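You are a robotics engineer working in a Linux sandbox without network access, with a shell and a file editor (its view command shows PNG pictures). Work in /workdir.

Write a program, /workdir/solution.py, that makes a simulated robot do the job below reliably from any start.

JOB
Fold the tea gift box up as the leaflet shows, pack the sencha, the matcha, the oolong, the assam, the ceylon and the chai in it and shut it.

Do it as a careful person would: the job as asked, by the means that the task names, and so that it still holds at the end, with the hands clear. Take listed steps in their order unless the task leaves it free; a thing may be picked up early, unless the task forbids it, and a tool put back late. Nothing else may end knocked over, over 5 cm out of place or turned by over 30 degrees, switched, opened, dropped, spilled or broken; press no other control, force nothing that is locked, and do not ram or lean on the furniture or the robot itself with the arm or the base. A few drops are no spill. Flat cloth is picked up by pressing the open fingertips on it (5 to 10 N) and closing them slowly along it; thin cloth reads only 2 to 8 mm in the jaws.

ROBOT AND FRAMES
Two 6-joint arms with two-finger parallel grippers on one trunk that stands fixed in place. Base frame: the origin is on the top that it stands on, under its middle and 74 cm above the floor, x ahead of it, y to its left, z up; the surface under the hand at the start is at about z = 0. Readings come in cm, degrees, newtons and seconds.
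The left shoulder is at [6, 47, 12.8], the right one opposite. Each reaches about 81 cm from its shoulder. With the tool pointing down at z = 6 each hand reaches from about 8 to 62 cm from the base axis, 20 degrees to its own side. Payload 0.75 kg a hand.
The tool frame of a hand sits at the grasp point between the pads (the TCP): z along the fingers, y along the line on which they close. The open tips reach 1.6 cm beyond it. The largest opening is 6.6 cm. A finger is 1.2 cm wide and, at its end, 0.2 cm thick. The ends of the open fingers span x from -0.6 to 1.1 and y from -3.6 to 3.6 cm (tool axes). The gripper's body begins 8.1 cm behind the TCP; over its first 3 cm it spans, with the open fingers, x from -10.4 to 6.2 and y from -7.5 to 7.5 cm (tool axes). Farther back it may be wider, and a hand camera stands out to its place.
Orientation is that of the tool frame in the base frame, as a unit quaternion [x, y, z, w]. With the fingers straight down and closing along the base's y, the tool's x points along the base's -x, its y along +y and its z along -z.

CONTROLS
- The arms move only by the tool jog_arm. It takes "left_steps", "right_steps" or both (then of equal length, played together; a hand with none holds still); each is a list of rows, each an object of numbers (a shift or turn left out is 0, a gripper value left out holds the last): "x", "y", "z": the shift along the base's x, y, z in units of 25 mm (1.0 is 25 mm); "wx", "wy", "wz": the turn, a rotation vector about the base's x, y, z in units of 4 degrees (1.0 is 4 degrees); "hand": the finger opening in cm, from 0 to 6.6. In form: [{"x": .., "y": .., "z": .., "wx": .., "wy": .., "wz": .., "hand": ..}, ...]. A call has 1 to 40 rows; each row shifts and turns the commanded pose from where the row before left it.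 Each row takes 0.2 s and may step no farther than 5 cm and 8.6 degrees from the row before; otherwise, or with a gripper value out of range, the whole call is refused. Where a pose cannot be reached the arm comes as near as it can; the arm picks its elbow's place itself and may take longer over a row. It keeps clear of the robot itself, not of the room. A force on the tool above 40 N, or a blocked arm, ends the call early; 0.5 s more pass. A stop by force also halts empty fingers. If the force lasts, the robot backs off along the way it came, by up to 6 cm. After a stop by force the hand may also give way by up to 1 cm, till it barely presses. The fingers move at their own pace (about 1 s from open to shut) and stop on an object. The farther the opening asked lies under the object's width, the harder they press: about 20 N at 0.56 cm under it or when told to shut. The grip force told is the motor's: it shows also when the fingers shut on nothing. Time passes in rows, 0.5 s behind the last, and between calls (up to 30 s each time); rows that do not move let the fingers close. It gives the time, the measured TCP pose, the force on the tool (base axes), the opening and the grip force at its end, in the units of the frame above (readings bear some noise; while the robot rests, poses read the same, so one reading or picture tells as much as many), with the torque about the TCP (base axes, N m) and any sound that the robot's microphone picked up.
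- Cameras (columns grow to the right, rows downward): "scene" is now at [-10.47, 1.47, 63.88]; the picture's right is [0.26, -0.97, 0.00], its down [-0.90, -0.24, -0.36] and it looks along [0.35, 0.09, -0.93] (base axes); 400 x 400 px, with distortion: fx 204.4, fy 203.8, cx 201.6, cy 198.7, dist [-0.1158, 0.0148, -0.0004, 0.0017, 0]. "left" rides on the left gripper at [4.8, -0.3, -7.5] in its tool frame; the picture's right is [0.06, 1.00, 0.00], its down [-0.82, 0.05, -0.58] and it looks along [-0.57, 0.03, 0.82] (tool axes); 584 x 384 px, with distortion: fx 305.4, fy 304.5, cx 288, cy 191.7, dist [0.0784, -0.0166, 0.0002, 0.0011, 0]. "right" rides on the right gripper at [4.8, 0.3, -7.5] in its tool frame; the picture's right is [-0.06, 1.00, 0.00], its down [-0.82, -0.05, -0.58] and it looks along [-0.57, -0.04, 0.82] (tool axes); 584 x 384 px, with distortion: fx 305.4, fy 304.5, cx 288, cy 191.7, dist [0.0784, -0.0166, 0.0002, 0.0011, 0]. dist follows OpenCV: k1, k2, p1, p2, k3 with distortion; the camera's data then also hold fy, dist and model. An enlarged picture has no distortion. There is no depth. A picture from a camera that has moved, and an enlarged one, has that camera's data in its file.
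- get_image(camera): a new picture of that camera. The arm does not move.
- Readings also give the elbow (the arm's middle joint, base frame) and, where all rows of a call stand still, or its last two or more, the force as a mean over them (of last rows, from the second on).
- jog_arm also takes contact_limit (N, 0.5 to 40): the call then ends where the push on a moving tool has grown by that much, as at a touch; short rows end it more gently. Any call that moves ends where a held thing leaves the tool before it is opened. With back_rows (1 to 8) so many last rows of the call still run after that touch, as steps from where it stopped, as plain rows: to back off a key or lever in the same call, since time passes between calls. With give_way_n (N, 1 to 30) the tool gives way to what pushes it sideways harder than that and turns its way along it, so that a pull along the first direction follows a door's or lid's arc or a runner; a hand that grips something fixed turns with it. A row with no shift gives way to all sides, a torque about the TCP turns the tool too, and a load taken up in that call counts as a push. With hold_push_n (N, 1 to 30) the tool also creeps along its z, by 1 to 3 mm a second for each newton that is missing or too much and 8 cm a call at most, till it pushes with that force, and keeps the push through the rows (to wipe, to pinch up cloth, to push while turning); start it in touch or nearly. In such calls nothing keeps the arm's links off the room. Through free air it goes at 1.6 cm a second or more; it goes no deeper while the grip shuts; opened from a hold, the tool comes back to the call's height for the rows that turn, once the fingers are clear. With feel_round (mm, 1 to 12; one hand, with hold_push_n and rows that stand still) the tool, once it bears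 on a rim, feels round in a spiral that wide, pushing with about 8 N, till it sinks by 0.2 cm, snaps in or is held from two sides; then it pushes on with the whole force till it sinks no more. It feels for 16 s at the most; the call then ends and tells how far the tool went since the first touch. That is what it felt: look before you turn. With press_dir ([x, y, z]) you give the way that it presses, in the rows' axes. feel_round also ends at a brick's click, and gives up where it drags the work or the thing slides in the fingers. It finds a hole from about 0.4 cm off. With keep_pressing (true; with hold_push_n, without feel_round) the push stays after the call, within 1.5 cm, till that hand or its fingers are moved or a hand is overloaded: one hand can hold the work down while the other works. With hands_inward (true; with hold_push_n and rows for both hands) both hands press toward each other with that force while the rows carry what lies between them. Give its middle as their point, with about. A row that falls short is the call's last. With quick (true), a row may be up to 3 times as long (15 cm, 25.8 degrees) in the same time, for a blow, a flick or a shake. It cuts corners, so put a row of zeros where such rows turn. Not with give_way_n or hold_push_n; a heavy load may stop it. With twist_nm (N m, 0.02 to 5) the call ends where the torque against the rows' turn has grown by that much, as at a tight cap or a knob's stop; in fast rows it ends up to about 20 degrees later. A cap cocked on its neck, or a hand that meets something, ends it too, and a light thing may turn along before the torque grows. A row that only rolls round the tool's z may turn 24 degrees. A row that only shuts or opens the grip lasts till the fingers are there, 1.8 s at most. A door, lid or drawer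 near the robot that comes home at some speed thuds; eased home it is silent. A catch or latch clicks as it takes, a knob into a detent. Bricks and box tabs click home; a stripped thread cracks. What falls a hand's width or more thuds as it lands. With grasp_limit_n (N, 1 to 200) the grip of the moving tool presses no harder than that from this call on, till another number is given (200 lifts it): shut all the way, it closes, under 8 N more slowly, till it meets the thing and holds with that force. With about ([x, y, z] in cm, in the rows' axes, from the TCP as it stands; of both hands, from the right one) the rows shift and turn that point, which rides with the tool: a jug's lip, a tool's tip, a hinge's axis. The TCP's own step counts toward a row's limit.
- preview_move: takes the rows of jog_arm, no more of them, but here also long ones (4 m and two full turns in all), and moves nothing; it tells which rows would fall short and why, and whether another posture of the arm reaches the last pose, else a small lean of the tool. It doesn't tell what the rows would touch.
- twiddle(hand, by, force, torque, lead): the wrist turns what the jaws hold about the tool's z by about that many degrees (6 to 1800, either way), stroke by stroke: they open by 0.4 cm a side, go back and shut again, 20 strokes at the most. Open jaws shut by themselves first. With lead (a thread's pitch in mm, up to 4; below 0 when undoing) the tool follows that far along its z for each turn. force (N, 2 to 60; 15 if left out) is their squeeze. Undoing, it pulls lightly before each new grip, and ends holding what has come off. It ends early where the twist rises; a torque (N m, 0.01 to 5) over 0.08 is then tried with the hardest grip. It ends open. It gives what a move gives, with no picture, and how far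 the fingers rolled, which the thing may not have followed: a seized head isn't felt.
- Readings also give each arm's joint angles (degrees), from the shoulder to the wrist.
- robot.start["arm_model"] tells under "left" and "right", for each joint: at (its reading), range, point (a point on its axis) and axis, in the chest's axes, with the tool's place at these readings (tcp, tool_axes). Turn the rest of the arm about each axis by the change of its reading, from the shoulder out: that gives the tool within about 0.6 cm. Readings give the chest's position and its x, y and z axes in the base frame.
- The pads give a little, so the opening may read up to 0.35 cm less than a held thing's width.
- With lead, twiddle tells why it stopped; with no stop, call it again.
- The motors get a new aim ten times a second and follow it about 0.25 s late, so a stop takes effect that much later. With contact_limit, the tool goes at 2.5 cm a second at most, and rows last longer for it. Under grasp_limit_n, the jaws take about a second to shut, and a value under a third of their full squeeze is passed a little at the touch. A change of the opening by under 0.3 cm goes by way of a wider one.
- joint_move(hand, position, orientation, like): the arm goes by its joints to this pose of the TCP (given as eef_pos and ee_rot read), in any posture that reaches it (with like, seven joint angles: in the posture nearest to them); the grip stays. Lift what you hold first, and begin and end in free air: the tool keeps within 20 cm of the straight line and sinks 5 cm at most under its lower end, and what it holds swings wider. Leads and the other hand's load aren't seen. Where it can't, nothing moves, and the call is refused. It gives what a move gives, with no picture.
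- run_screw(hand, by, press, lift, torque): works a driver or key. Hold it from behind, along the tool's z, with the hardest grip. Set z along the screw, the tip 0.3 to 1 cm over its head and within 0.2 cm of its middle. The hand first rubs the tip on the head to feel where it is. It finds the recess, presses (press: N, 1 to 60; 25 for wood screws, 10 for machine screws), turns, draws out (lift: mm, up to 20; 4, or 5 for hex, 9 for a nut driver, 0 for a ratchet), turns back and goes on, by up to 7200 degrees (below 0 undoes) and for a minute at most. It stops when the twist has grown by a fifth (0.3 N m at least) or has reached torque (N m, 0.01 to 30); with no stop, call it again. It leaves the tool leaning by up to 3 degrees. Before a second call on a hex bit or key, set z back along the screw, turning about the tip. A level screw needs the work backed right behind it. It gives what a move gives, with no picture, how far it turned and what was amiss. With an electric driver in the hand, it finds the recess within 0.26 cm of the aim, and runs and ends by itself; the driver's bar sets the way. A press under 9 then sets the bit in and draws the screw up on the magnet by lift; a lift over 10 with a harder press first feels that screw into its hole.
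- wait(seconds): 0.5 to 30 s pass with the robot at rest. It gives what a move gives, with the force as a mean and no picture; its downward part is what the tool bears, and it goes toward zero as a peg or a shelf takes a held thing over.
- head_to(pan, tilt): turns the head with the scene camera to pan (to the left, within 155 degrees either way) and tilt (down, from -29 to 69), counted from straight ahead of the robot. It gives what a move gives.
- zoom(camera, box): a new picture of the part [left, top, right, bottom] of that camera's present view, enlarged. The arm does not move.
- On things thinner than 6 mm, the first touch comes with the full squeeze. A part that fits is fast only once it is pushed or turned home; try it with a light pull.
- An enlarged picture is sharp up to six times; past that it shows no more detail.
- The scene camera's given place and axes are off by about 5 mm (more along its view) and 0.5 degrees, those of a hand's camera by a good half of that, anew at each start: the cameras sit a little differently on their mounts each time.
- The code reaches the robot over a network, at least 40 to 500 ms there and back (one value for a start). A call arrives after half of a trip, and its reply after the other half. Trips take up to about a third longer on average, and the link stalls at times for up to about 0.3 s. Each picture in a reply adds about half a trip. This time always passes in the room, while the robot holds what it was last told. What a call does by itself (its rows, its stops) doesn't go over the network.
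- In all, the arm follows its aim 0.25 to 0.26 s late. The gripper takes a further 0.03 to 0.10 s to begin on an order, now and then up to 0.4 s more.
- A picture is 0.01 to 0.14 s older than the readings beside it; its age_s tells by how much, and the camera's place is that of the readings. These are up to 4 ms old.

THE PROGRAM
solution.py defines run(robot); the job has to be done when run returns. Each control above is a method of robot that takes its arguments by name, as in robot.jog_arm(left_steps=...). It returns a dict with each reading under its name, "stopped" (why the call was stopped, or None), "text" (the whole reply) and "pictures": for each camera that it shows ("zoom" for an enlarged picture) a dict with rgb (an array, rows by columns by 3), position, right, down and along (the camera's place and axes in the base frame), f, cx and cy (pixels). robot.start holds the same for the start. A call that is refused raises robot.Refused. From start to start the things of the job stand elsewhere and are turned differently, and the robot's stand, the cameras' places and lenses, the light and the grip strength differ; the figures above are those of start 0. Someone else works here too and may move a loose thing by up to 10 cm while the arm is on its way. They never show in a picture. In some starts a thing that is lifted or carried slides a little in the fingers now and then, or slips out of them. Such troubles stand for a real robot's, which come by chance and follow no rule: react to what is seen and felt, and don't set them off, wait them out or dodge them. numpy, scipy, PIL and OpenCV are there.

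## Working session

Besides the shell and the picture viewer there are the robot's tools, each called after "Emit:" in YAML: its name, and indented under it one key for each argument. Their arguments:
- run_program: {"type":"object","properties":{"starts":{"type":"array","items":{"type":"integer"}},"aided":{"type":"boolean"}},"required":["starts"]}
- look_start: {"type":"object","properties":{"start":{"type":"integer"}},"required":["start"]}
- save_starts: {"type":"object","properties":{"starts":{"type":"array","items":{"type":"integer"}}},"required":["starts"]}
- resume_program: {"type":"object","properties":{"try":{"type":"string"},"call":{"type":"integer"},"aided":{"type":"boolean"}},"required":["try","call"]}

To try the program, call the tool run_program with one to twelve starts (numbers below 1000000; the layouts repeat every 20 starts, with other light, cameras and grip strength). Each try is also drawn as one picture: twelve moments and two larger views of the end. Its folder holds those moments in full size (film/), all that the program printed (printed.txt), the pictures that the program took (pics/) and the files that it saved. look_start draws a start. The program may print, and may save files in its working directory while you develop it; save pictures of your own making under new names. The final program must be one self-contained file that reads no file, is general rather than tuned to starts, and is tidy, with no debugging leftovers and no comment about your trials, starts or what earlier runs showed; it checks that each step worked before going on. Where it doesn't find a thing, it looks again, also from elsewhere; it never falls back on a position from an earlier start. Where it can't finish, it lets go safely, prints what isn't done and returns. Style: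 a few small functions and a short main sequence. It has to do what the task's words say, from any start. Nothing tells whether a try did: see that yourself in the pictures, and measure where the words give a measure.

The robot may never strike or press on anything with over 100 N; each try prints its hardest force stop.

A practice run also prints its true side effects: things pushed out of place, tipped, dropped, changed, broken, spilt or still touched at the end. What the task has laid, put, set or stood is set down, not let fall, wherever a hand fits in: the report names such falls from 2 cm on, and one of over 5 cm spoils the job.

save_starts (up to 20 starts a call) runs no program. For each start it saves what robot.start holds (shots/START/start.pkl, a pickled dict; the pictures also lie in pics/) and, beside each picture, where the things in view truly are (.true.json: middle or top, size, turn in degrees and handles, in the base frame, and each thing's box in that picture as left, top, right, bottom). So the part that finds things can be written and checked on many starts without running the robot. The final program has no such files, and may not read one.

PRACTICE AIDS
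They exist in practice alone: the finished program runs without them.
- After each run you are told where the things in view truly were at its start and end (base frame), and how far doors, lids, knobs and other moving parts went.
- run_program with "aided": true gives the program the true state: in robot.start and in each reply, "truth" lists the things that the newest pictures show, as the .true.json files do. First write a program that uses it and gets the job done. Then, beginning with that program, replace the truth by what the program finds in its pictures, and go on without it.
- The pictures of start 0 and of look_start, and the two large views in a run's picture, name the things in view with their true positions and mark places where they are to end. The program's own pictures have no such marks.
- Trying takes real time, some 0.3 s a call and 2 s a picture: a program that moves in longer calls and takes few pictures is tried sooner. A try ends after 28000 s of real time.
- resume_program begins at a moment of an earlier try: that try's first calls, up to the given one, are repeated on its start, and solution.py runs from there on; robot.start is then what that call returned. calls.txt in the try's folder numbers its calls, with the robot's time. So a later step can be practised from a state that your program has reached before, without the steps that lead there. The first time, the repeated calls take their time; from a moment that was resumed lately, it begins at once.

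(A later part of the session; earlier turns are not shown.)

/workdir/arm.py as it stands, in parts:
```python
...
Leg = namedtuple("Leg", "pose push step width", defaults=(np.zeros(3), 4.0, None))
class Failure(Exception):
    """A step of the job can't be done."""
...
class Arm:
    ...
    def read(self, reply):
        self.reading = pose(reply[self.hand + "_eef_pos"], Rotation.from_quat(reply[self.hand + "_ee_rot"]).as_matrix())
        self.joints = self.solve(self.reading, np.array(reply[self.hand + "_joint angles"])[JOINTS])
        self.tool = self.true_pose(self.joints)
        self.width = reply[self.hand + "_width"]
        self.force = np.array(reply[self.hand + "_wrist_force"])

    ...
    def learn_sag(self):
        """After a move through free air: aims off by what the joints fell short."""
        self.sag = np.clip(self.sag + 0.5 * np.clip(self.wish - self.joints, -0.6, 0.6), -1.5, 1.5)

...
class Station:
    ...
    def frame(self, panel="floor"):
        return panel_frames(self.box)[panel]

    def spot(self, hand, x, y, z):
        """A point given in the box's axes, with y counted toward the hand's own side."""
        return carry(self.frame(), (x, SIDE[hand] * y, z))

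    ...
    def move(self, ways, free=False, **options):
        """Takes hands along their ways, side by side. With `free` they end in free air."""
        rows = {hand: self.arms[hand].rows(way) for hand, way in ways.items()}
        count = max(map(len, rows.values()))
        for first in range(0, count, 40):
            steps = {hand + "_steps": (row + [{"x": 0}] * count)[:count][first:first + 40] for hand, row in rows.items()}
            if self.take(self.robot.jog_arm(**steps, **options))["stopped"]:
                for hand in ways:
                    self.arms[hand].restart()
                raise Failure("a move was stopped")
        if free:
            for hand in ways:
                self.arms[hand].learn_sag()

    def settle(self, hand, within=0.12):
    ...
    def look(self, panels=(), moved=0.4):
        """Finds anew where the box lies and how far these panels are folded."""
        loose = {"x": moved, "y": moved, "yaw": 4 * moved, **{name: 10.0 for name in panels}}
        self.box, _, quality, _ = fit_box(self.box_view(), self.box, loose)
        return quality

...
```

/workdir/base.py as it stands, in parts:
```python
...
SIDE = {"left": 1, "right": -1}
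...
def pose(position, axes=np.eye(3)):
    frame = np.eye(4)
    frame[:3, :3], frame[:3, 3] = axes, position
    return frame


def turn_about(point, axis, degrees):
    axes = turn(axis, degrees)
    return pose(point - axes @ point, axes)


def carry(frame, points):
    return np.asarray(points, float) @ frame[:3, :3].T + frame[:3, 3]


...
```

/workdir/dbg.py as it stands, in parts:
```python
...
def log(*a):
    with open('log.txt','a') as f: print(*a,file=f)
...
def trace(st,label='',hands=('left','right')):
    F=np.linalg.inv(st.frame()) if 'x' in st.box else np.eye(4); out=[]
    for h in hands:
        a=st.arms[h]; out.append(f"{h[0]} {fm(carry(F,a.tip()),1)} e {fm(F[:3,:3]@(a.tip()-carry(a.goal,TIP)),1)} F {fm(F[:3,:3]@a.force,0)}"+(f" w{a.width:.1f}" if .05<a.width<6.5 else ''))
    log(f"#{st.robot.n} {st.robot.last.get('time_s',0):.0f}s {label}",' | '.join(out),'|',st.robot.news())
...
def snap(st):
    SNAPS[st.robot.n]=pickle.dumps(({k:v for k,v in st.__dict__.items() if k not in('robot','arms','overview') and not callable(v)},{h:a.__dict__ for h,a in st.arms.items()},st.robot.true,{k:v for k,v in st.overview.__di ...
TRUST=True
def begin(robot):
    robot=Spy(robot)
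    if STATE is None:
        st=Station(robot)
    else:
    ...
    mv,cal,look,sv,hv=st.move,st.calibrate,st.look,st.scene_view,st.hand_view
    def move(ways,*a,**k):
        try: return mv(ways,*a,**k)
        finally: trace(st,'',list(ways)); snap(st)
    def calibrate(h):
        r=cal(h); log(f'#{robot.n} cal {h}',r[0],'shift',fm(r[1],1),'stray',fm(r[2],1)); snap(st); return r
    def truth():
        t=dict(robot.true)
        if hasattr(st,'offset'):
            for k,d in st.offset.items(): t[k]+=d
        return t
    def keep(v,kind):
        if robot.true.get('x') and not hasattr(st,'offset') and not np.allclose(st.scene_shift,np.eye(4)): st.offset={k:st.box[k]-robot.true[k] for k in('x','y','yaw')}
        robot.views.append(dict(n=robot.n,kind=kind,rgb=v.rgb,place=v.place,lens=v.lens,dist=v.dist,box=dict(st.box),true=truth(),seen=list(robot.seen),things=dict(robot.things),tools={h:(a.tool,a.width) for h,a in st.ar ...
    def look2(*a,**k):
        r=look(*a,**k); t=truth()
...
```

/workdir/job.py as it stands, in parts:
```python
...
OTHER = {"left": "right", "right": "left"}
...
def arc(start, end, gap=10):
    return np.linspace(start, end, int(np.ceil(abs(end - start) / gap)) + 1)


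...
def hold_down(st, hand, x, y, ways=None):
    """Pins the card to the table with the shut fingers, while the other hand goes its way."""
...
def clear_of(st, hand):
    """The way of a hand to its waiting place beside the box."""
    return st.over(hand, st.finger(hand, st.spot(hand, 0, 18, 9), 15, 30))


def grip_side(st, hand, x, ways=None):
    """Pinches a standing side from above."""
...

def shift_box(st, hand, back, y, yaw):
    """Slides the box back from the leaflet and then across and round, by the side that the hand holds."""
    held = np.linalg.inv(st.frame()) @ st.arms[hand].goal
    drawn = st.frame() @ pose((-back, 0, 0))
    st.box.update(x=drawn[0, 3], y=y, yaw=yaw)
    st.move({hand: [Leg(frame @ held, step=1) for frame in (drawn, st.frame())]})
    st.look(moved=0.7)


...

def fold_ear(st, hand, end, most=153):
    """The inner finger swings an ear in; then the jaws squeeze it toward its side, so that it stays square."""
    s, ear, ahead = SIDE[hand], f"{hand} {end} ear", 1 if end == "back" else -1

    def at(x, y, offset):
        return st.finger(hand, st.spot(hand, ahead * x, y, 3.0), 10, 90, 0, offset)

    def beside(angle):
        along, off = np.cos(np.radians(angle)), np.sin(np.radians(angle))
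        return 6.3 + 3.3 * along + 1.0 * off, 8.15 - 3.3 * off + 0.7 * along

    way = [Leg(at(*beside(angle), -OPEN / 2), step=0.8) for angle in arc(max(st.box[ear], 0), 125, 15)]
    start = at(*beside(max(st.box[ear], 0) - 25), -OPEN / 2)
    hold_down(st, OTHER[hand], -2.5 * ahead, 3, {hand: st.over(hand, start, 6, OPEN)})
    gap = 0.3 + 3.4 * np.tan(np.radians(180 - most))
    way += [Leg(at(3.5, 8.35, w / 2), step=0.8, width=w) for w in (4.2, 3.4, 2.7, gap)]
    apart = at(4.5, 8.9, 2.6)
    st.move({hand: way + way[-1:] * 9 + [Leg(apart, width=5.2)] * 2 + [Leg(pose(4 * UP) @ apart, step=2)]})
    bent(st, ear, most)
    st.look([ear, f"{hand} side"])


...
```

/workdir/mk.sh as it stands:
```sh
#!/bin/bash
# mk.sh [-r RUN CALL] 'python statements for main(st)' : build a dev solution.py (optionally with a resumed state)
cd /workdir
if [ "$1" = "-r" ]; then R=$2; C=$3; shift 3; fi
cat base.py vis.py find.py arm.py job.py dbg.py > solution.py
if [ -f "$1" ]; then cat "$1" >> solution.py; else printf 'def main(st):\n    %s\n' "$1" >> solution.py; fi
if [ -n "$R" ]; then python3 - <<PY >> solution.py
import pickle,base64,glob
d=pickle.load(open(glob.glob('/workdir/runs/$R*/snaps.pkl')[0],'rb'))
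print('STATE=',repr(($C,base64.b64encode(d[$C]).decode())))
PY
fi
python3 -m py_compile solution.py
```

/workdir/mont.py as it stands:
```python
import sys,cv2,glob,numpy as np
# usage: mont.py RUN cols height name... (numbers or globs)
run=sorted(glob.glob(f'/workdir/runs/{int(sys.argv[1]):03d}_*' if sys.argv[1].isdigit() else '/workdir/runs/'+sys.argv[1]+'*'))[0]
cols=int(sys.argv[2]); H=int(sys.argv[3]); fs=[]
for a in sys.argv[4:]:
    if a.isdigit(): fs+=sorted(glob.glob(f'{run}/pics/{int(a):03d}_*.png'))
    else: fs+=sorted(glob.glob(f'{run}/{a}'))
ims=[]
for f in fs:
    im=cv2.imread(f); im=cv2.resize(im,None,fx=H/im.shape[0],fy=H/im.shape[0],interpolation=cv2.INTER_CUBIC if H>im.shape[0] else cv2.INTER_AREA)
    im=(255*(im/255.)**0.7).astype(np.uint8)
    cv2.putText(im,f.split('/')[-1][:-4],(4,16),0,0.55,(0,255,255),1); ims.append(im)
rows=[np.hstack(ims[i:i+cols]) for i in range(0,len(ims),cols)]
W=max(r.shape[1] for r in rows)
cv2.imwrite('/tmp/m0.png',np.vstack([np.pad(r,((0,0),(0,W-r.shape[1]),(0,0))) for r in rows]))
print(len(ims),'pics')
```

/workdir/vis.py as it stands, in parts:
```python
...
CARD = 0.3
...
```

```bash
cd /workdir && for r in runs/040_start{1,4,17}; do echo == $r; cat $r/log.txt; done
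```

```text
== runs/040_start1
#1 4s  l -3.0,17.8,14.5 e -0.0,-0.2,0.5 F 1,-3,3 | r -3.0,-17.9,14.3 e 0.0,0.1,0.3 F -2,-6,-2 | x=16.7 y=9.0 yaw=3
#3 7s  l -5.8,10.8,10.2 e 0.2,-0.2,0.2 F -0,4,-1 | r -5.8,-11.0,10.1 e 0.2,-0.0,0.1 F -2,-6,-2 | 
#4 cal left (277, 276) shift 0.9,-0.2,-0.5,1.0,-0.1,0.2 stray 0.0,-0.0,-0.0,0.0,0.0,-0.0
#5 cal right (273, 272) shift 1.1,-0.3,-0.0,-1.0,-1.6,1.5 stray 0.0,0.0,-0.0,-0.0,-0.0,0.0
#6 13s  l -4.0,11.0,6.1 e 0.0,-0.0,0.1 F 0,-1,3 | r -3.9,-10.8,6.1 e 0.1,0.2,0.1 F -2,-4,1 | 
#7 cal left (309, 311) shift -0.1,-0.2,0.2,-0.5,0.2,0.0 stray -0.0,-0.0,0.1,-0.3,-0.0,0.0
#8 cal right (258, 283) shift -0.2,-0.0,0.0,-0.7,0.3,0.5 stray -0.1,-0.0,0.0,-0.2,0.2,0.2
#9 18s  l -2.9,11.0,5.3 e 0.1,0.0,0.3 F 4,-5,-1 | r -3.0,-11.0,5.0 e 0.0,-0.0,-0.0 F 3,6,-2 | 
#10 cal left (278, 284) shift 0.2,-0.0,0.1,-0.2,0.1,0.7 stray 0.0,-0.0,0.0,-0.0,0.1,0.3
#11 cal right (288, 293) shift -0.2,-0.1,-0.1,-0.1,0.6,0.4 stray -0.1,-0.1,-0.0,0.2,0.5,0.2
#12 25s  r 3.4,-1.6,0.4 e -0.1,-0.1,0.1 F 5,6,22 | l 9.0,9.6,1.8 e -0.2,0.0,-0.3 F 1,-1,2 | 
#13 26s  r 3.4,-1.6,0.4 e -0.1,-0.1,0.1 F 0,-0,23 | 
#14 cal left (113, 115) shift -0.2,-0.2,0.2,0.1,-0.2,-0.1 stray -0.1,-0.0,0.0,0.1,-0.1,-0.1
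#15 29s  l 8.9,9.1,1.2 e -0.1,0.0,0.0 F -2,15,7 | 
   touch [10.3  11.8   0.03] -0.14429979074940052
#16 34s  l 7.7,8.4,4.3 e -0.0,-0.3,0.1 F 12,8,4 | x=16.5 y=8.8 LBE=35 LS=10
#17 36s  l 9.6,11.5,4.0 e 0.0,-0.0,0.1 F -4,1,2 | LBE=13 LS=0
#18 look (389, 415)  | off  | unseen 
#19 cal left (215, 225) shift 0.1,-0.1,0.1,-0.3,-0.2,-0.2 stray 0.0,-0.0,0.0,-0.1,-0.1,-0.2
#20 43s  l 5.0,9.9,2.5 e 0.9,0.1,0.1 F 9,-1,-1 | LBE=29 LS=5
#21 48s  l 5.2,11.0,4.4 e 0.1,0.0,-0.1 F -1,-0,-4 | yaw=4 LBE=16 LS=32
#22 look (358, 388)  | off LBE=-3 | unseen 
#23 53s  r -0.2,-1.7,0.4 e -0.2,-0.2,0.1 F 1,5,22 | l 0.0,13.4,2.5 e 0.0,0.1,0.1 F 1,-1,3 | y=8.3 yaw=5
#24 54s  r -0.2,-1.7,0.4 e -0.2,-0.2,0.1 F 2,5,25 | 
#25 62s  l 0.0,5.9,1.8 e 0.0,0.4,-0.6 F -3,18,9 | y=8.1 LS=139 LBE=-11 LFE=-10
#26 64s  l 0.0,12.8,4.5 e 0.0,0.1,0.2 F 3,-3,-2 | LS=76 LBE=-2 LFE=-1
#27 look (327, 385)  | off  | unseen 
#28 69s  l 3.0,8.7,1.7 e -0.0,0.1,-0.0 F 1,-1,3 w3.5 | r 0.1,-18.2,9.1 e 0.1,-0.2,0.1 F 4,6,0 | x=16.3 y=7.6 yaw=6
#29 71s  l 3.0,8.4,1.8 e -0.0,-0.2,0.1 F 1,-1,6 w0.2 | y=8.1 yaw=5
#30 73s  l 2.9,8.7,1.9 e -0.1,0.1,0.2 F 3,-4,-2 w0.2 | x=14.1 y=11.7 yaw=-2
#31 look (367, 415)  | off  | unseen 
#32 77s  l 3.4,8.7,1.8 e 0.1,0.1,0.1 F 2,-3,-2 w0.2 | r 1.3,-11.1,4.4 e -0.3,-0.0,0.1 F 0,2,3 | yaw=-3 LS=58
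#34 80s  r 0.4,-8.9,2.9 e 0.0,0.1,0.0 F -2,-5,2 | 
#35 83s  l 3.5,8.4,6.0 e 0.1,0.0,0.3 F 1,-0,-5 w3.5 | y=11.5 yaw=-2 LS=67
#36 86s  l 0.1,1.6,0.4 e 0.1,0.1,0.1 F 0,3,30 | 
#37 87s  l 0.1,1.6,0.5 e 0.1,0.1,0.2 F -1,4,15 | 
#38 92s  r 1.3,-11.0,4.2 e -0.1,-0.2,-0.3 F 3,7,-4 | 
#39 look (229, 373)  | off RS=40 LS=8 | unseen 
#40 97s  l 0.0,1.4,0.5 e 0.0,-0.1,0.2 F -0,1,29 | r 0.3,-13.6,0.6 e 0.3,0.1,0.0 F 0,1,2 | 
#42 108s  r -0.0,-6.1,1.6 e -0.0,-0.7,-0.8 F -3,-29,13 | y=11.7
#43 110s  r 0.0,-12.7,4.2 e 0.0,0.1,-0.1 F 2,7,-2 | 
#44 look (245, 269)  | off RS=86 | unseen 
#45 114s  l 2.6,3.0,1.5 e 0.1,0.0,1.2 F -0,-1,2 | r -9.2,-13.8,4.7 e -0.3,-0.3,1.7 F -0,-3,1 | y=12.0
#46 116s  l 2.2,3.7,0.5 e -0.3,0.7,0.2 F 2,-4,8 | 
#47 117s  r -9.6,-12.6,4.9 e -5.1,-6.3,-2.1 F -0,-8,-1 | 
#48 look (279, 325)  | off RFE=84 RS=-2 | unseen 
  STOP stopped in row 8 (right hand): the force on the tool passed its limit at 40 N (the readings are from after the stop); the commanded pose is now the me
#49 121s  r -2.5,-9.0,0.5 e 0.0,0.0,0.0 F -0,1,0 | l 2.4,2.9,9.0 e 0.0,0.0,0.0 F -3,4,-0 w6.0 | y=12.2
FAILURE a move was stopped
== runs/040_start4
#1 4s  l -3.1,17.7,14.8 e -0.1,-0.3,0.8 F 5,-2,2 | r -2.8,-17.7,14.5 e 0.2,0.3,0.5 F -0,-6,-2 | x=17.0 y=12.6 yaw=-9
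#3 6s  l -5.7,10.9,10.5 e 0.3,-0.1,0.5 F -2,6,-1 | r -5.8,-10.7,10.0 e 0.2,0.3,0.0 F 1,-3,-0 | 
#4 cal left (297, 297) shift -0.4,-0.3,-0.5,1.1,-2.7,-1.2 stray -0.0,0.0,-0.0,0.1,-0.2,0.1
#5 cal right (355, 360) shift -1.4,0.8,-0.5,1.6,-2.5,2.8 stray 0.0,-0.0,-0.0,0.1,-0.1,-0.0
#6 11s  l -4.3,11.1,6.1 e -0.3,0.1,0.1 F -3,3,-1 | r -3.9,-11.3,6.1 e 0.1,-0.3,0.1 F -0,0,2 | 
#7 cal left (303, 313) shift -0.1,-0.1,0.1,0.3,0.2,-0.2 stray -0.0,-0.0,0.0,0.1,0.1,-0.1
#8 cal right (291, 300) shift -0.1,-0.0,0.0,-0.1,0.4,0.2 stray -0.1,-0.0,0.0,0.0,0.2,0.1
#9 15s  l -3.0,11.1,5.0 e 0.0,0.1,-0.0 F 1,1,3 | r -2.8,-11.2,4.9 e 0.2,-0.2,-0.1 F 1,7,-2 | 
#10 cal left (278, 284) shift 0.1,0.0,-0.0,0.0,-0.1,0.2 stray 0.0,-0.0,-0.0,0.1,-0.1,0.1
#11 cal right (270, 276) shift -0.0,-0.0,0.1,0.7,-0.4,-0.4 stray -0.0,0.0,0.1,0.4,-0.1,-0.2
#12 20s  r 3.6,-1.8,0.3 e 0.1,-0.3,0.0 F 2,6,23 | l 9.4,9.8,1.9 e 0.1,0.2,-0.2 F 1,-0,3 | 
#13 21s  r 3.6,-1.8,0.3 e 0.1,-0.3,0.0 F -0,4,24 | 
#14 cal left (113, 119) shift -0.1,-0.0,0.1,0.0,-0.1,0.1 stray -0.1,0.0,0.0,0.0,-0.0,0.0
#15 24s  l 9.2,9.6,1.1 e 0.2,0.6,0.0 F 5,11,14 | 
   touch [10.62 12.38  0.02] 0.512156215152841
#16 28s  l 7.2,8.8,4.3 e -0.8,-0.5,-0.2 F 12,7,4 | x=16.7 y=12.4 yaw=-8 LBE=37 LS=7
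#17 31s  l 9.6,11.6,3.6 e 0.0,0.1,-0.2 F -6,2,2 | LBE=14 LS=1
#18 look (409, 418)  | off  | unseen 
#19 cal left (194, 225) shift -0.1,-0.0,0.1,0.1,-0.0,-0.5 stray -0.0,-0.0,0.0,0.0,-0.0,-0.4
#20 37s  l 5.0,10.2,2.5 e 0.9,0.4,0.1 F 11,1,2 | LBE=30 LS=3
#21 41s  l 5.3,11.1,4.3 e 0.2,0.1,-0.2 F -4,1,1 | yaw=-7 LBE=18 LS=31
#22 look (369, 405)  | off LS=-3 | unseen 
#23 46s  r -0.1,-1.8,0.4 e -0.1,-0.3,0.1 F -1,-2,21 | l 0.1,13.4,2.5 e 0.1,-0.0,0.1 F 1,0,4 | x=16.5 y=12.1
#24 47s  r -0.1,-1.8,0.3 e -0.1,-0.3,0.0 F 1,6,26 | 
  STOP stopped in row 29 (left hand): the force on the tool passed its limit at 40 N (the readings are from after the stop); the commanded pose is now the me
#25 53s  l 0.2,6.1,2.6 e 0.0,0.0,0.0 F 3,-2,0 | y=11.9 yaw=-6 LS=124 LBE=-0
FAILURE a move was stopped
== runs/040_start17
#1 3s  l -3.1,18.0,14.4 e -0.1,-0.0,0.4 F 0,-1,3 | r -3.1,-18.0,15.0 e -0.1,0.0,1.0 F 3,5,1 | x=17.0 y=3.1 yaw=5
#3 5s  l -5.8,10.9,10.1 e 0.2,-0.1,0.1 F 1,4,1 | r -6.0,-11.0,10.8 e 0.0,0.0,0.8 F -0,-5,0 | 
#4 cal left (342, 341) shift 0.0,-0.7,-0.1,-1.0,-1.9,-2.4 stray 0.0,0.0,-0.0,-0.0,-0.1,0.0
#5 cal right (276, 280) shift 0.8,-0.6,0.1,-1.2,3.9,-1.2 stray 0.0,-0.0,-0.0,-0.1,0.2,-0.0
#6 9s  l -3.9,11.0,6.0 e 0.1,-0.0,0.0 F -0,-1,2 | r -4.1,-11.2,6.4 e -0.1,-0.2,0.4 F -0,0,3 | 
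#7 cal left (286, 298) shift -0.1,-0.1,0.1,-0.1,0.0,-0.2 stray -0.0,-0.0,0.0,-0.1,-0.0,-0.1
#8 cal right (266, 288) shift -0.1,0.0,-0.0,-0.7,0.5,0.4 stray -0.0,-0.0,-0.0,-0.3,0.3,0.1
#9 13s  l -2.9,11.0,5.1 e 0.1,-0.0,0.1 F 3,-6,-2 | r -3.0,-11.1,5.2 e 0.0,-0.1,0.2 F 3,5,-2 | 
#10 cal left (292, 293) shift -0.0,0.1,0.0,-0.1,-0.2,0.0 stray -0.0,0.0,0.0,-0.1,-0.0,-0.0
#11 cal right (290, 292) shift -0.2,-0.0,0.1,0.2,0.8,0.1 stray -0.1,-0.1,0.0,0.3,0.5,-0.0
#12 17s  r 3.3,-1.6,0.4 e -0.2,-0.1,0.1 F 2,2,24 | l 9.3,9.8,1.9 e 0.0,0.3,-0.2 F 1,-1,3 | 
#13 cal left (112, 117) shift -0.1,0.2,-0.0,-0.0,0.1,0.0 stray -0.1,0.0,-0.0,-0.0,0.1,-0.0
#14 20s  l 8.9,9.1,1.2 e -0.0,0.1,0.1 F -0,15,6 | 
   touch [10.37 11.84  0.07] -0.07387232986309984
#15 24s  l 7.8,8.6,4.4 e -0.0,-0.2,0.0 F 11,10,4 | y=2.9 LBE=35 LS=9
#16 26s  l 9.7,11.5,3.9 e 0.1,-0.0,0.1 F -4,3,0 | LBE=12 LS=1
#17 look (359, 379)  | off  | unseen 
#18 cal left (212, 230) shift -0.0,-0.0,-0.0,0.3,-0.1,-0.4 stray -0.0,-0.0,0.0,0.1,-0.1,-0.3
#19 32s  l 5.3,10.0,2.6 e 1.1,0.2,0.1 F 8,-2,0 | LBE=28 LS=4
#20 36s  l 5.1,11.1,4.5 e -0.0,0.1,0.0 F -1,-0,-4 | LBE=18 LS=31
#21 look (332, 359)  | off LBE=-2 | unseen 
#22 41s  r -0.3,-1.7,0.3 e -0.3,-0.2,0.0 F 2,2,24 | l -0.0,13.3,2.5 e -0.0,-0.1,0.2 F 1,-0,2 | x=16.8 y=2.7 yaw=6
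#23 49s  l -0.2,5.6,1.8 e -0.2,0.2,-0.6 F -2,18,12 | y=2.5 LS=144 LBE=-22 LFE=-22
#24 51s  l -0.1,12.8,4.2 e -0.1,0.0,-0.0 F 3,-5,-3 | LS=78 LBE=-2 LFE=-6
#25 look (310, 385)  | off LFE=6 | unseen 
#26 55s  l 2.8,8.6,1.7 e -0.2,0.1,-0.1 F -0,-1,2 w3.5 | r 0.1,-18.0,9.3 e 0.1,0.0,0.3 F 4,5,-1 | y=2.3
#27 56s  l 2.7,8.5,1.7 e -0.3,-0.0,-0.1 F 0,-1,4 w0.2 | y=2.6 LS=76
#28 59s  l 2.8,8.4,1.9 e -0.2,-0.1,0.2 F 3,-6,-4 w0.2 | x=14.5 y=11.1 yaw=-5
#29 look (378, 419)  | off y=-0.2 | unseen 
#30 62s  l 2.9,8.8,1.8 e 0.0,-0.1,0.2 F 2,-4,-2 w0.2 | r 1.3,-11.4,4.0 e -0.2,-0.3,-0.3 F 1,0,2 | x=14.9 yaw=-3 LS=59
#32 64s  r 0.2,-9.1,2.7 e -0.2,-0.1,-0.1 F -1,-6,4 | 
#33 66s  l 2.9,8.5,5.9 e -0.0,-0.1,0.2 F -0,-0,-5 w3.5 | LS=69
#34 69s  l -0.1,1.4,0.4 e -0.1,-0.1,0.1 F -1,1,22 | 
#35 70s  l -0.1,1.4,0.4 e -0.1,-0.1,0.1 F 0,3,31 | 
#36 74s  r 1.1,-11.1,4.0 e -0.3,-0.3,-0.4 F 2,7,-3 | 
#37 look (272, 378)  | off y=-0.1 yaw=1 RS=46 LS=7 | unseen 
#38 79s  l 0.1,1.5,0.4 e 0.1,-0.0,0.1 F 0,1,27 | r -0.2,-14.0,0.3 e -0.2,-0.3,-0.2 F 1,-0,4 | y=11.5
  STOP stopped in row 4 (right hand): the force on the tool passed its limit at 40 N (the readings are from after the stop); the commanded pose is now the me
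#39 80s  r 0.1,-12.9,0.3 e 0.0,0.0,0.0 F 0,3,0 | 
FAILURE a move was stopped
```

```bash
cd /workdir && ls runs/040_start1/pics runs/040_start1/film runs/040_start4/film; python3 mont.py 040_start1 3 420 'pics/*_right.png' | tail -1
```

```text
runs/040_start1/film:
00_0s.png
01_13s.png
02_18s.png
03_34s.png
04_43s.png
05_54s.png
06_61s.png
07_77s.png
08_83s.png
09_106s.png
10_114s.png
11_122s.png

runs/040_start1/pics:
000_left.json
000_left.png
000_right.json
000_right.png
000_scene.json
000_scene.png
002_zoom.json
002_zoom.png
005_left.json
005_left.png
006_right.json
006_right.png
009_left.json
009_left.png
010_right.json
010_right.png
013_left.json
013_left.png
014_right.json
014_right.png
018_left.json
018_left.png
023_zoom.json
023_zoom.png
024_left.json
024_left.png
028_zoom.json
028_zoom.png
036_zoom.json
036_zoom.png
041_zoom.json
041_zoom.png
044_right.json
044_right.png
052_zoom.json
052_zoom.png
058_zoom.json
058_zoom.png
063_zoom.json
063_zoom.png

runs/040_start4/film:
00_0s.png
01_6s.png
02_6s.png
03_12s.png
04_20s.png
05_28s.png
06_28s.png
07_37s.png
08_46s.png
09_53s.png
10_53s.png
11_53s.png
5 pics
```

View /workdir/runs/040_start4/film.png

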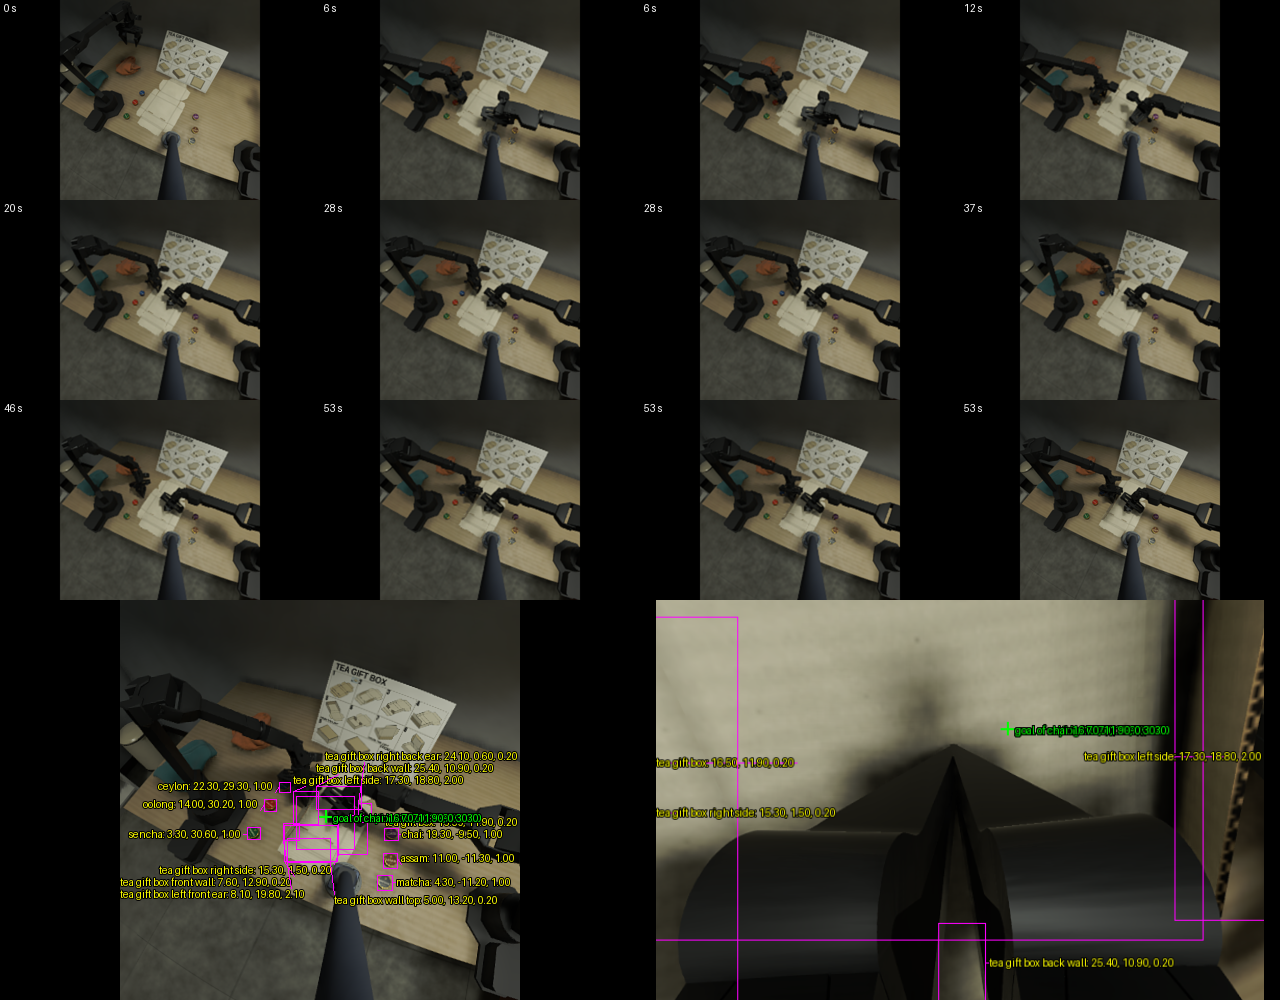

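```bash
cd /workdir && python3 mont.py 040_start1 2 520 'film/07*' 'pics/044_right.png' 'pics/041_zoom.png' 'pics/052_zoom.png' | tail -1
```

```text
4 pics
```

View /tmp/m0.png

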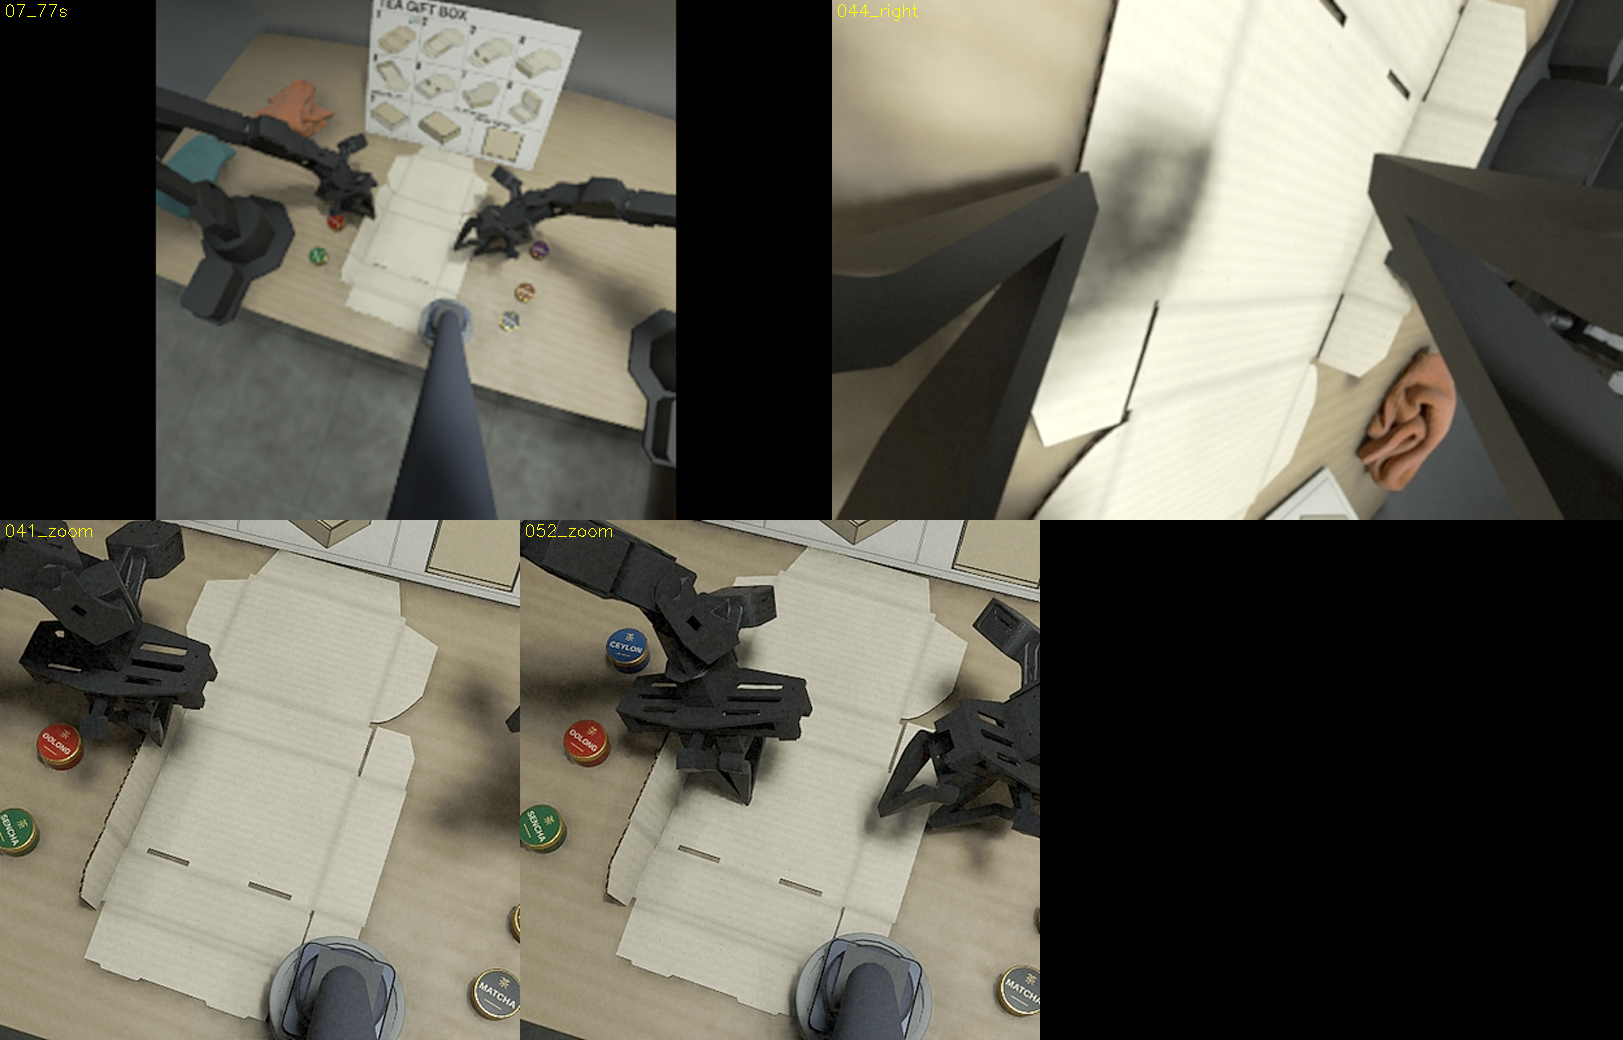

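```bash
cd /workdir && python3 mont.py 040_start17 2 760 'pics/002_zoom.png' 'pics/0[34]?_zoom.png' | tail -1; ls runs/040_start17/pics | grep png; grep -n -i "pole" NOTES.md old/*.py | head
```

```text
4 pics
000_left.png
000_right.png
000_scene.png
002_zoom.png
004_left.png
005_right.png
008_left.png
009_right.png
012_left.png
013_right.png
015_left.png
021_zoom.png
022_left.png
026_zoom.png
032_zoom.png
037_zoom.png
040_right.png
048_zoom.png
```

View /tmp/m0.png

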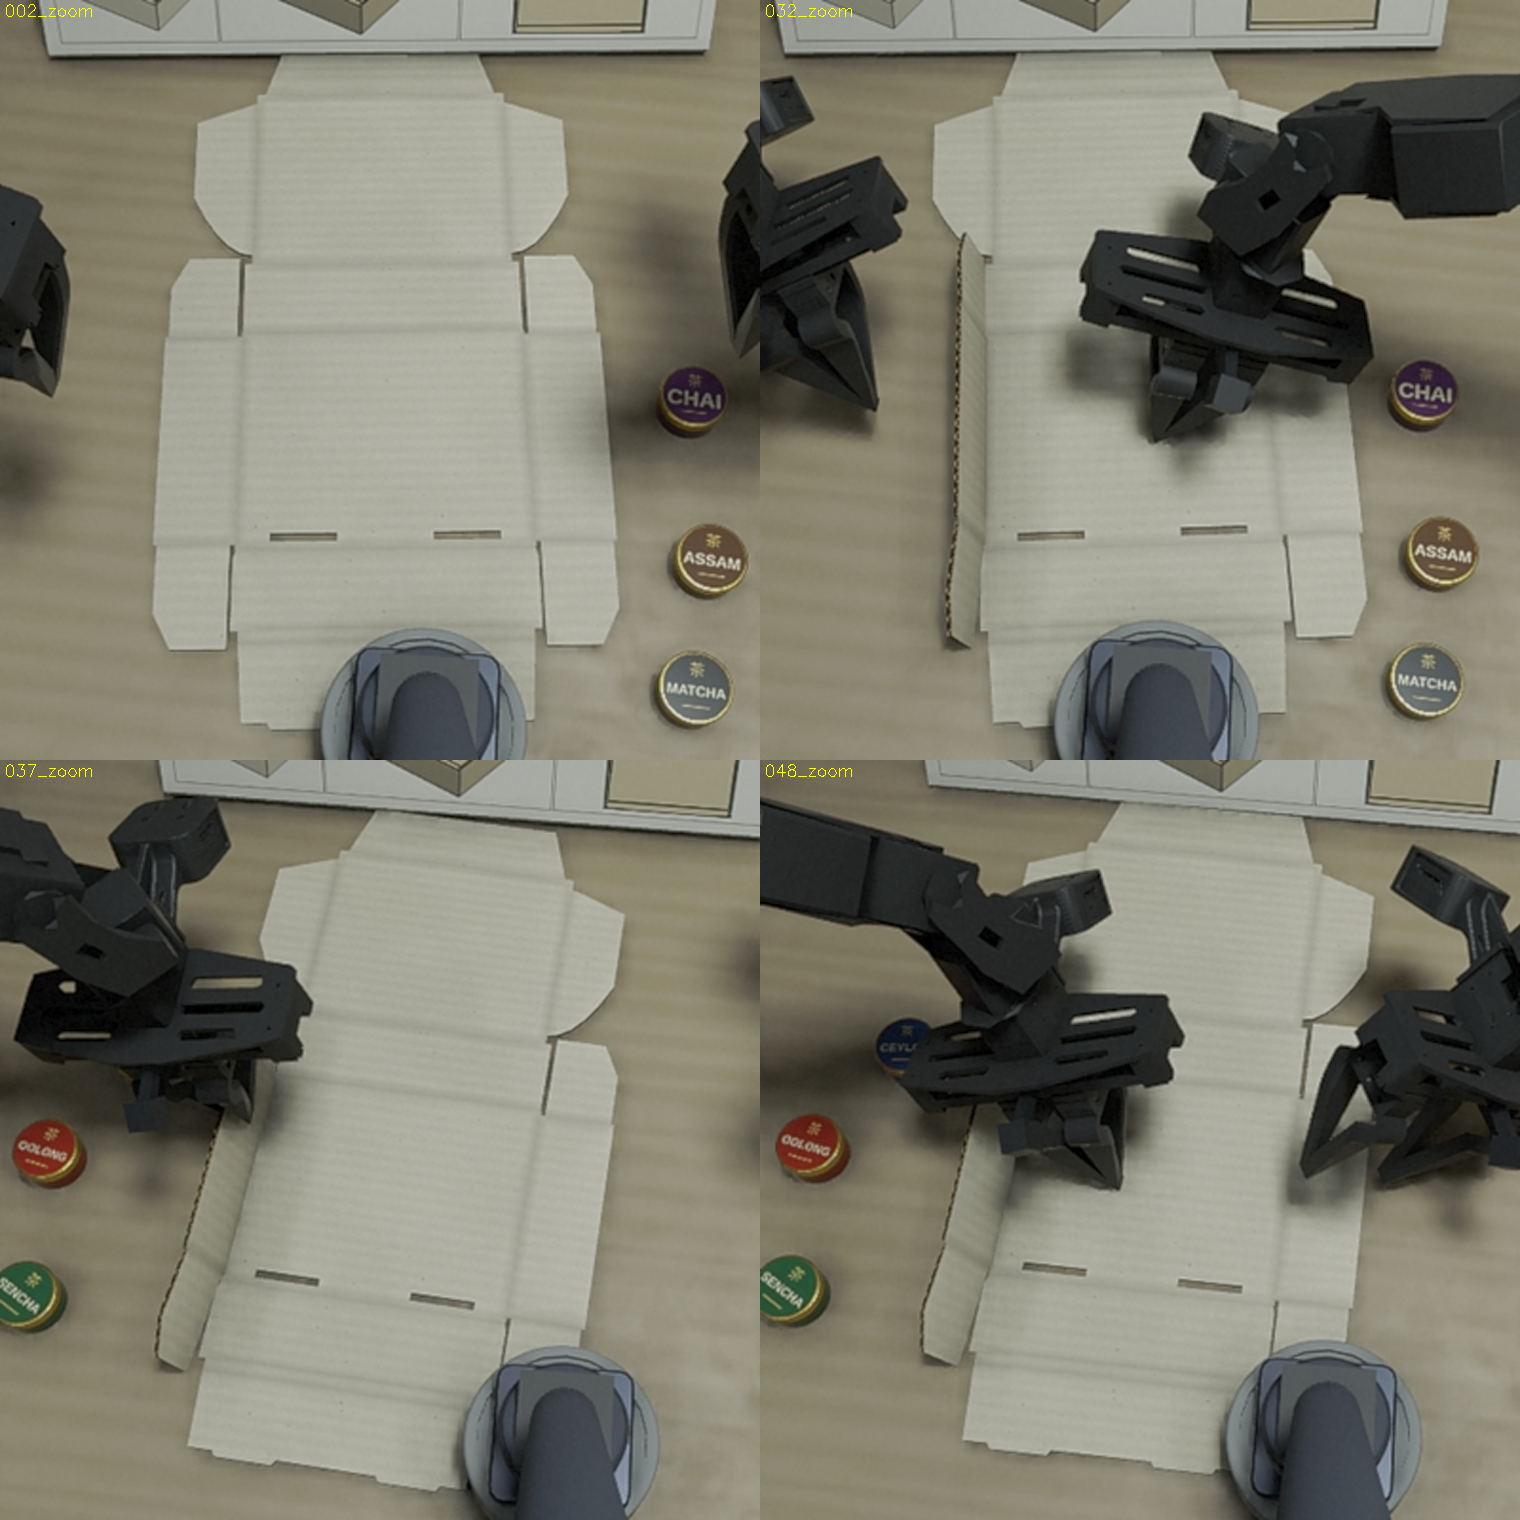

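```bash
cd /workdir
python3 - <<'E'
s=open('dbg.py').read()
s=s.replace('''    def move(ways,*a,**k):
        try: return mv(ways,*a,**k)
''','''    def move(ways,*a,**k):
        if FINE and len(ways)==1 and len(list(ways.values())[0])>1 and not hasattr(robot.robot,'tins'):
            (h,way),=ways.items(); groups=[]
            for leg in way:
                if groups and leg is groups[-1][-1]: groups[-1].append(leg)
                else: groups.append([leg])
            groups=[sum(groups[i:i+FINE],[]) for i in range(0,len(groups),FINE)]
            for g in groups:
                try: r=mv({h:g},*a,**(k if g is groups[-1] else {x:v for x,v in k.items() if x!='free'}))
                finally: trace(st,'.',[h]); snap(st)
                if r: break
            return r
        try: return mv(ways,*a,**k)
''')
s=s.replace("TRUST=True\n","TRUST=True\nFINE=0\ndef fine(n):\n    global FINE; FINE=n\n")
open('dbg.py','w').write(s)
s=open('arm.py').read()
s=s.replace('''        """Takes hands along their ways, side by side. With `free` they end in free air."""''','''        """Takes hands along their ways, side by side. With `free` they end in free air.

        Tells whether a touch that the options ask for ended the move."""''')
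s=s.replace('''                raise Failure("a move was stopped")
        if free:
            for hand in ways:
                self.arms[hand].learn_sag()
''','''                if "contact_limit" in options:
                    return True
                raise Failure("a move was stopped")
        if free:
            for hand in ways:
                self.arms[hand].learn_sag()
        return False
''')
open('arm.py','w').write(s)
s=open('job.py').read()
old=s[s.index('def shift_box'):s.index('def fold_ear')]
new='''def shift_box(st, hand, y, yaw, back=1.6):
    """Slides the box back from the leaflet and then across and round, by the side that the hand holds."""
    held = np.linalg.inv(st.frame()) @ st.arms[hand].goal
    drawn = st.frame() @ pose((-back, 0, 0))
    st.box.update(y=y, yaw=yaw)
    corners = carry(np.linalg.inv(drawn) @ st.frame(), [(27, 6, 0), (27, -6, 0)])
    st.box["x"] -= corners[:, 0].max() - 27
    st.move({hand: [Leg(frame @ held, step=1) for frame in (drawn, st.frame())]})
    st.look(moved=0.7)


def lift_edge(st, hand, angle):
    """The way of a hand that holds its side and swings the floor up about the far crease."""
    grip, crease = st.arms[hand].goal, st.spot(OTHER[hand], 0, 8.15, CARD / 2)
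    return [Leg(turn_about(crease, st.frame()[:3, 0], SIDE[hand] * a) @ grip, step=1.5) for a in arc(0, angle, 6)]


def let_go(st, hand):
    at = st.arms[hand].goal
    return [Leg(at, width=3.5)] * 3 + [Leg(pose(-4 * at[:3, 2]) @ at, step=2)]


def seesaw(st, hand):
    """Pins a flat side to the table and swings the floor up from it, so that the side stands up a little after."""
    other = OTHER[hand]
    hold_down(st, hand, 0, 9.8)
    way = lift_edge(st, other, 42)
    st.move({other: way + way[-1:] * 8 + way[::-1]})
    st.move({hand: clear_of(st, hand)})
    st.box[f"{hand} side"] = 17
    st.look([f"{hand} side"])


'''
s=s.replace(old,new)
open('job.py','w').write(s)
E
cat > /tmp/e.py <<'E'
def main(st):
    fine(1)
    try: fold_ear(st,"left","front")
    except Failure: log('failed')
    fine(0)
    grip_side(st,"left",0,{"right":clear_of(st,"right")})
    shift_box(st,"left",11,-2)
    fine(2)
    seesaw(st,"right")
    grip, crease = st.arms['left'].goal, st.spot('left', 0, 8.15, 0)
    fine(1)
    st.move({'left':[Leg(turn_about(crease, st.frame()[:3, 0], -a)@turn_about(crease, st.frame()[:3, 1], 0) @ grip) for a in (6,12,18)]})
    st.move({'left':let_go(st,'left')})
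    st.look()
E
./mk.sh -r 040_start1 27 /tmp/e.py
```

```text
(no output)
```

Emit:
resume_program:
  try: "runs/040_start1"
  call: 27
  aided: true

```text
start 1: the program ran to its end; ended at 100 s after 13 calls; force stops 1, the hardest at 40 N; side effects: none; picture: runs/041_start1/film.png
truly, at the start (base frame, cm): tea gift box middle [16.7, 9.0, 0.2], turned -87.0 degrees; sencha middle [6.4, 29.3, 1.0], turned -135.0 degrees; tea gift box inside top [16.9, 9.0, 0.3], turned -87.0 degrees; matcha middle [4.8, -11.7, 1.0], turned -106.0 degrees; oolong middle [15.0, 28.7, 1.0], turned -110.0 degrees; assam middle [11.3, -13.6, 1.0], turned -99.0 degrees; ceylon middle [24.8, 28.7, 1.0], turned -88.0 degrees; chai middle [21.3, -14.9, 1.0], turned -101.0 degrees; orange t-shirt middle [41.0, 52.3, 2.2], its own corners (two of the hem, then the upper outer ends) [[38.7, 57.3, 0.3], [41.6, 51.9, 0.2], [34.8, 49.1, 0.1], [52.5, 56.7, 0.2]], the middle of its top edge [44.5, 47.8, 0.2], 22% lying open; tea gift box left lid wing middle [33.8, 19.3, 0.2], turned to 0.0 degrees (shut 90.0, open 0.0); tea gift box left back ear middle [25.0, 19.9, 0.2], turned to 0.0 degrees (shut 90.0, open 0.0); tea gift box left side middle [16.1, 19.4, 0.2], turned to -0.0 degrees (shut 90.0, open 0.0); tea gift box lid middle [34.0, 9.9, 0.2], turned to 0.0 degrees (shut 90.0, open 0.0); box leaflet middle [52.8, 10.9, 13.4], turned -87.0 degrees; tea gift box lid flap middle [41.9, 10.4, 0.2], turned to -0.1 degrees (shut 90.0, open 0.0); tea gift box back wall middle [25.6, 9.5, 0.2], turned to 0.0 degrees (shut 90.0, open 0.0)
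truly, at the end (base frame, cm): tea gift box middle [16.1, 12.7, 0.2], turned -93.0 degrees; sencha middle [6.4, 29.3, 1.0], turned -135.0 degrees; tea gift box inside top [16.2, 12.7, 0.3], turned -93.0 degrees; matcha middle [4.8, -11.7, 1.0], turned -106.0 degrees; oolong middle [15.0, 28.7, 1.0], turned -110.0 degrees; assam middle [11.3, -13.6, 1.0], turned -99.0 degrees; ceylon middle [24.8, 28.7, 1.0], turned -88.0 degrees; chai middle [21.3, -14.9, 1.0], turned -101.0 degrees; tea gift box left side middle [16.5, 22.2, 1.9], turned to 50.5 degrees (shut 90.0, open 0.0); tea gift box left front ear middle [7.3, 22.7, 1.9], turned to -1.0 degrees (shut 90.0, open 0.0); tea gift box left back ear middle [25.4, 21.9, 1.8], turned to -1.7 degrees (shut 90.0, open 0.0); tea gift box right side middle [15.6, 2.3, 0.2], turned to -0.1 degrees (shut 90.0, open 0.0); tea gift box front wall middle [7.1, 13.1, 0.2], turned to 0.2 degrees (shut 90.0, open 0.0); tea gift box right back ear middle [24.5, 1.9, 0.2], turned to 1.1 degrees (shut 90.0, open 0.0); tea gift box wall top middle [4.6, 13.2, 0.2], turned to 0.7 degrees (shut 90.0, open 0.0); tea gift box back wall middle [25.0, 12.3, 0.2], turned to -0.0 degrees (shut 90.0, open 0.0)
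truly, parts that move: tea gift box left lid wing turns from 90 (shut) to 0 (open) degrees: 0 at the start, 0 to 0 on the way, -0 at the end; tea gift box left back ear turns from 90 (shut) to 0 (open) degrees: 0 at the start, -10.6 to 34.7 on the way, -1.7 at the end; tea gift box left side turns from 90 (shut) to 0 (open) degrees: -0 at the start, -0 to 139 on the way, 50.5 at the end; tea gift box lid turns from 90 (shut) to 0 (open) degrees: 0 at the start, -0.2 to 0 on the way, -0.2 at the end; tea gift box lid flap turns from 90 (shut) to 0 (open) degrees: -0.1 at the start, -0.1 to -0.1 on the way, -0.1 at the end; tea gift box back wall turns from 90 (shut) to 0 (open) degrees: 0 at the start, 0 to 0.9 on the way, -0 at the end; tea gift box right side turns from 90 (shut) to 0 (open) degrees: -0 at the start, -0.1 to 0.6 on the way, -0.1 at the end; tea gift box left front ear turns from 90 (shut) to 0 (open) degrees: -0 at the start, -9.5 to -0 on the way, -1 at the end
```

```bash
cd /workdir && cat runs/041*/log.txt
```

```text
  STOP stopped in row 4 (right hand): the force on the tool passed its limit at 40 N (the readings are from after the stop); the commanded pose is now the me
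#28 67s  r 1.2,5.9,1.5 e 0.0,0.0,0.0 F 1,4,-1 | l 0.2,19.0,8.9 e 0.0,0.0,0.0 F -1,1,1 w4.1 | x=16.6 y=9.9 yaw=3 LS=75 LBE=-2
failed
#29 70s  l 0.3,8.1,1.6 e 0.3,-0.4,-0.2 F 0,-1,2 w3.5 | r 0.2,-17.7,9.1 e 0.2,0.3,0.1 F 3,5,0 | 
#30 71s  l 0.0,8.2,1.5 e 0.0,-0.3,-0.3 F 0,-2,1 | 
#31 74s  l 0.2,8.1,2.0 e 0.2,-0.4,0.2 F 2,-6,-2 | x=16.3 y=11.3 yaw=0 LS=58
#32 look (89, 342)  | off x=-1.9 y=-0.6 LS=20 LFE=-6 | unseen 
#33 80s  r -0.2,-9.4,0.9 e -0.2,0.4,0.6 F 1,0,31 | y=11.5
#34 81s  r -0.2,-9.4,0.9 e -0.2,0.4,0.6 F 0,-2,19 | 
#35 90s  l -2.0,7.7,1.9 e 0.2,-0.3,0.1 F 3,-5,-1 | 
#36 93s  r -0.2,-17.9,8.9 e -0.2,0.1,-0.1 F 3,7,-1 | LS=56
#37 look (286, 317)  | off x=0.4 y=-0.5 LS=2 RS=9 | unseen 
#38 96s  l -1.9,8.1,2.0 e 0.3,-0.4,0.2 F 2,-5,-1 | LS=48
#39 99s  l -1.9,10.3,5.4 e 0.3,-0.2,0.2 F -1,-0,-4 w3.5 | x=16.1 y=12.7 yaw=-3 LS=50
#40 look (325, 378)  | off x=0.3 y=-0.6 LS=6 | unseen 
```

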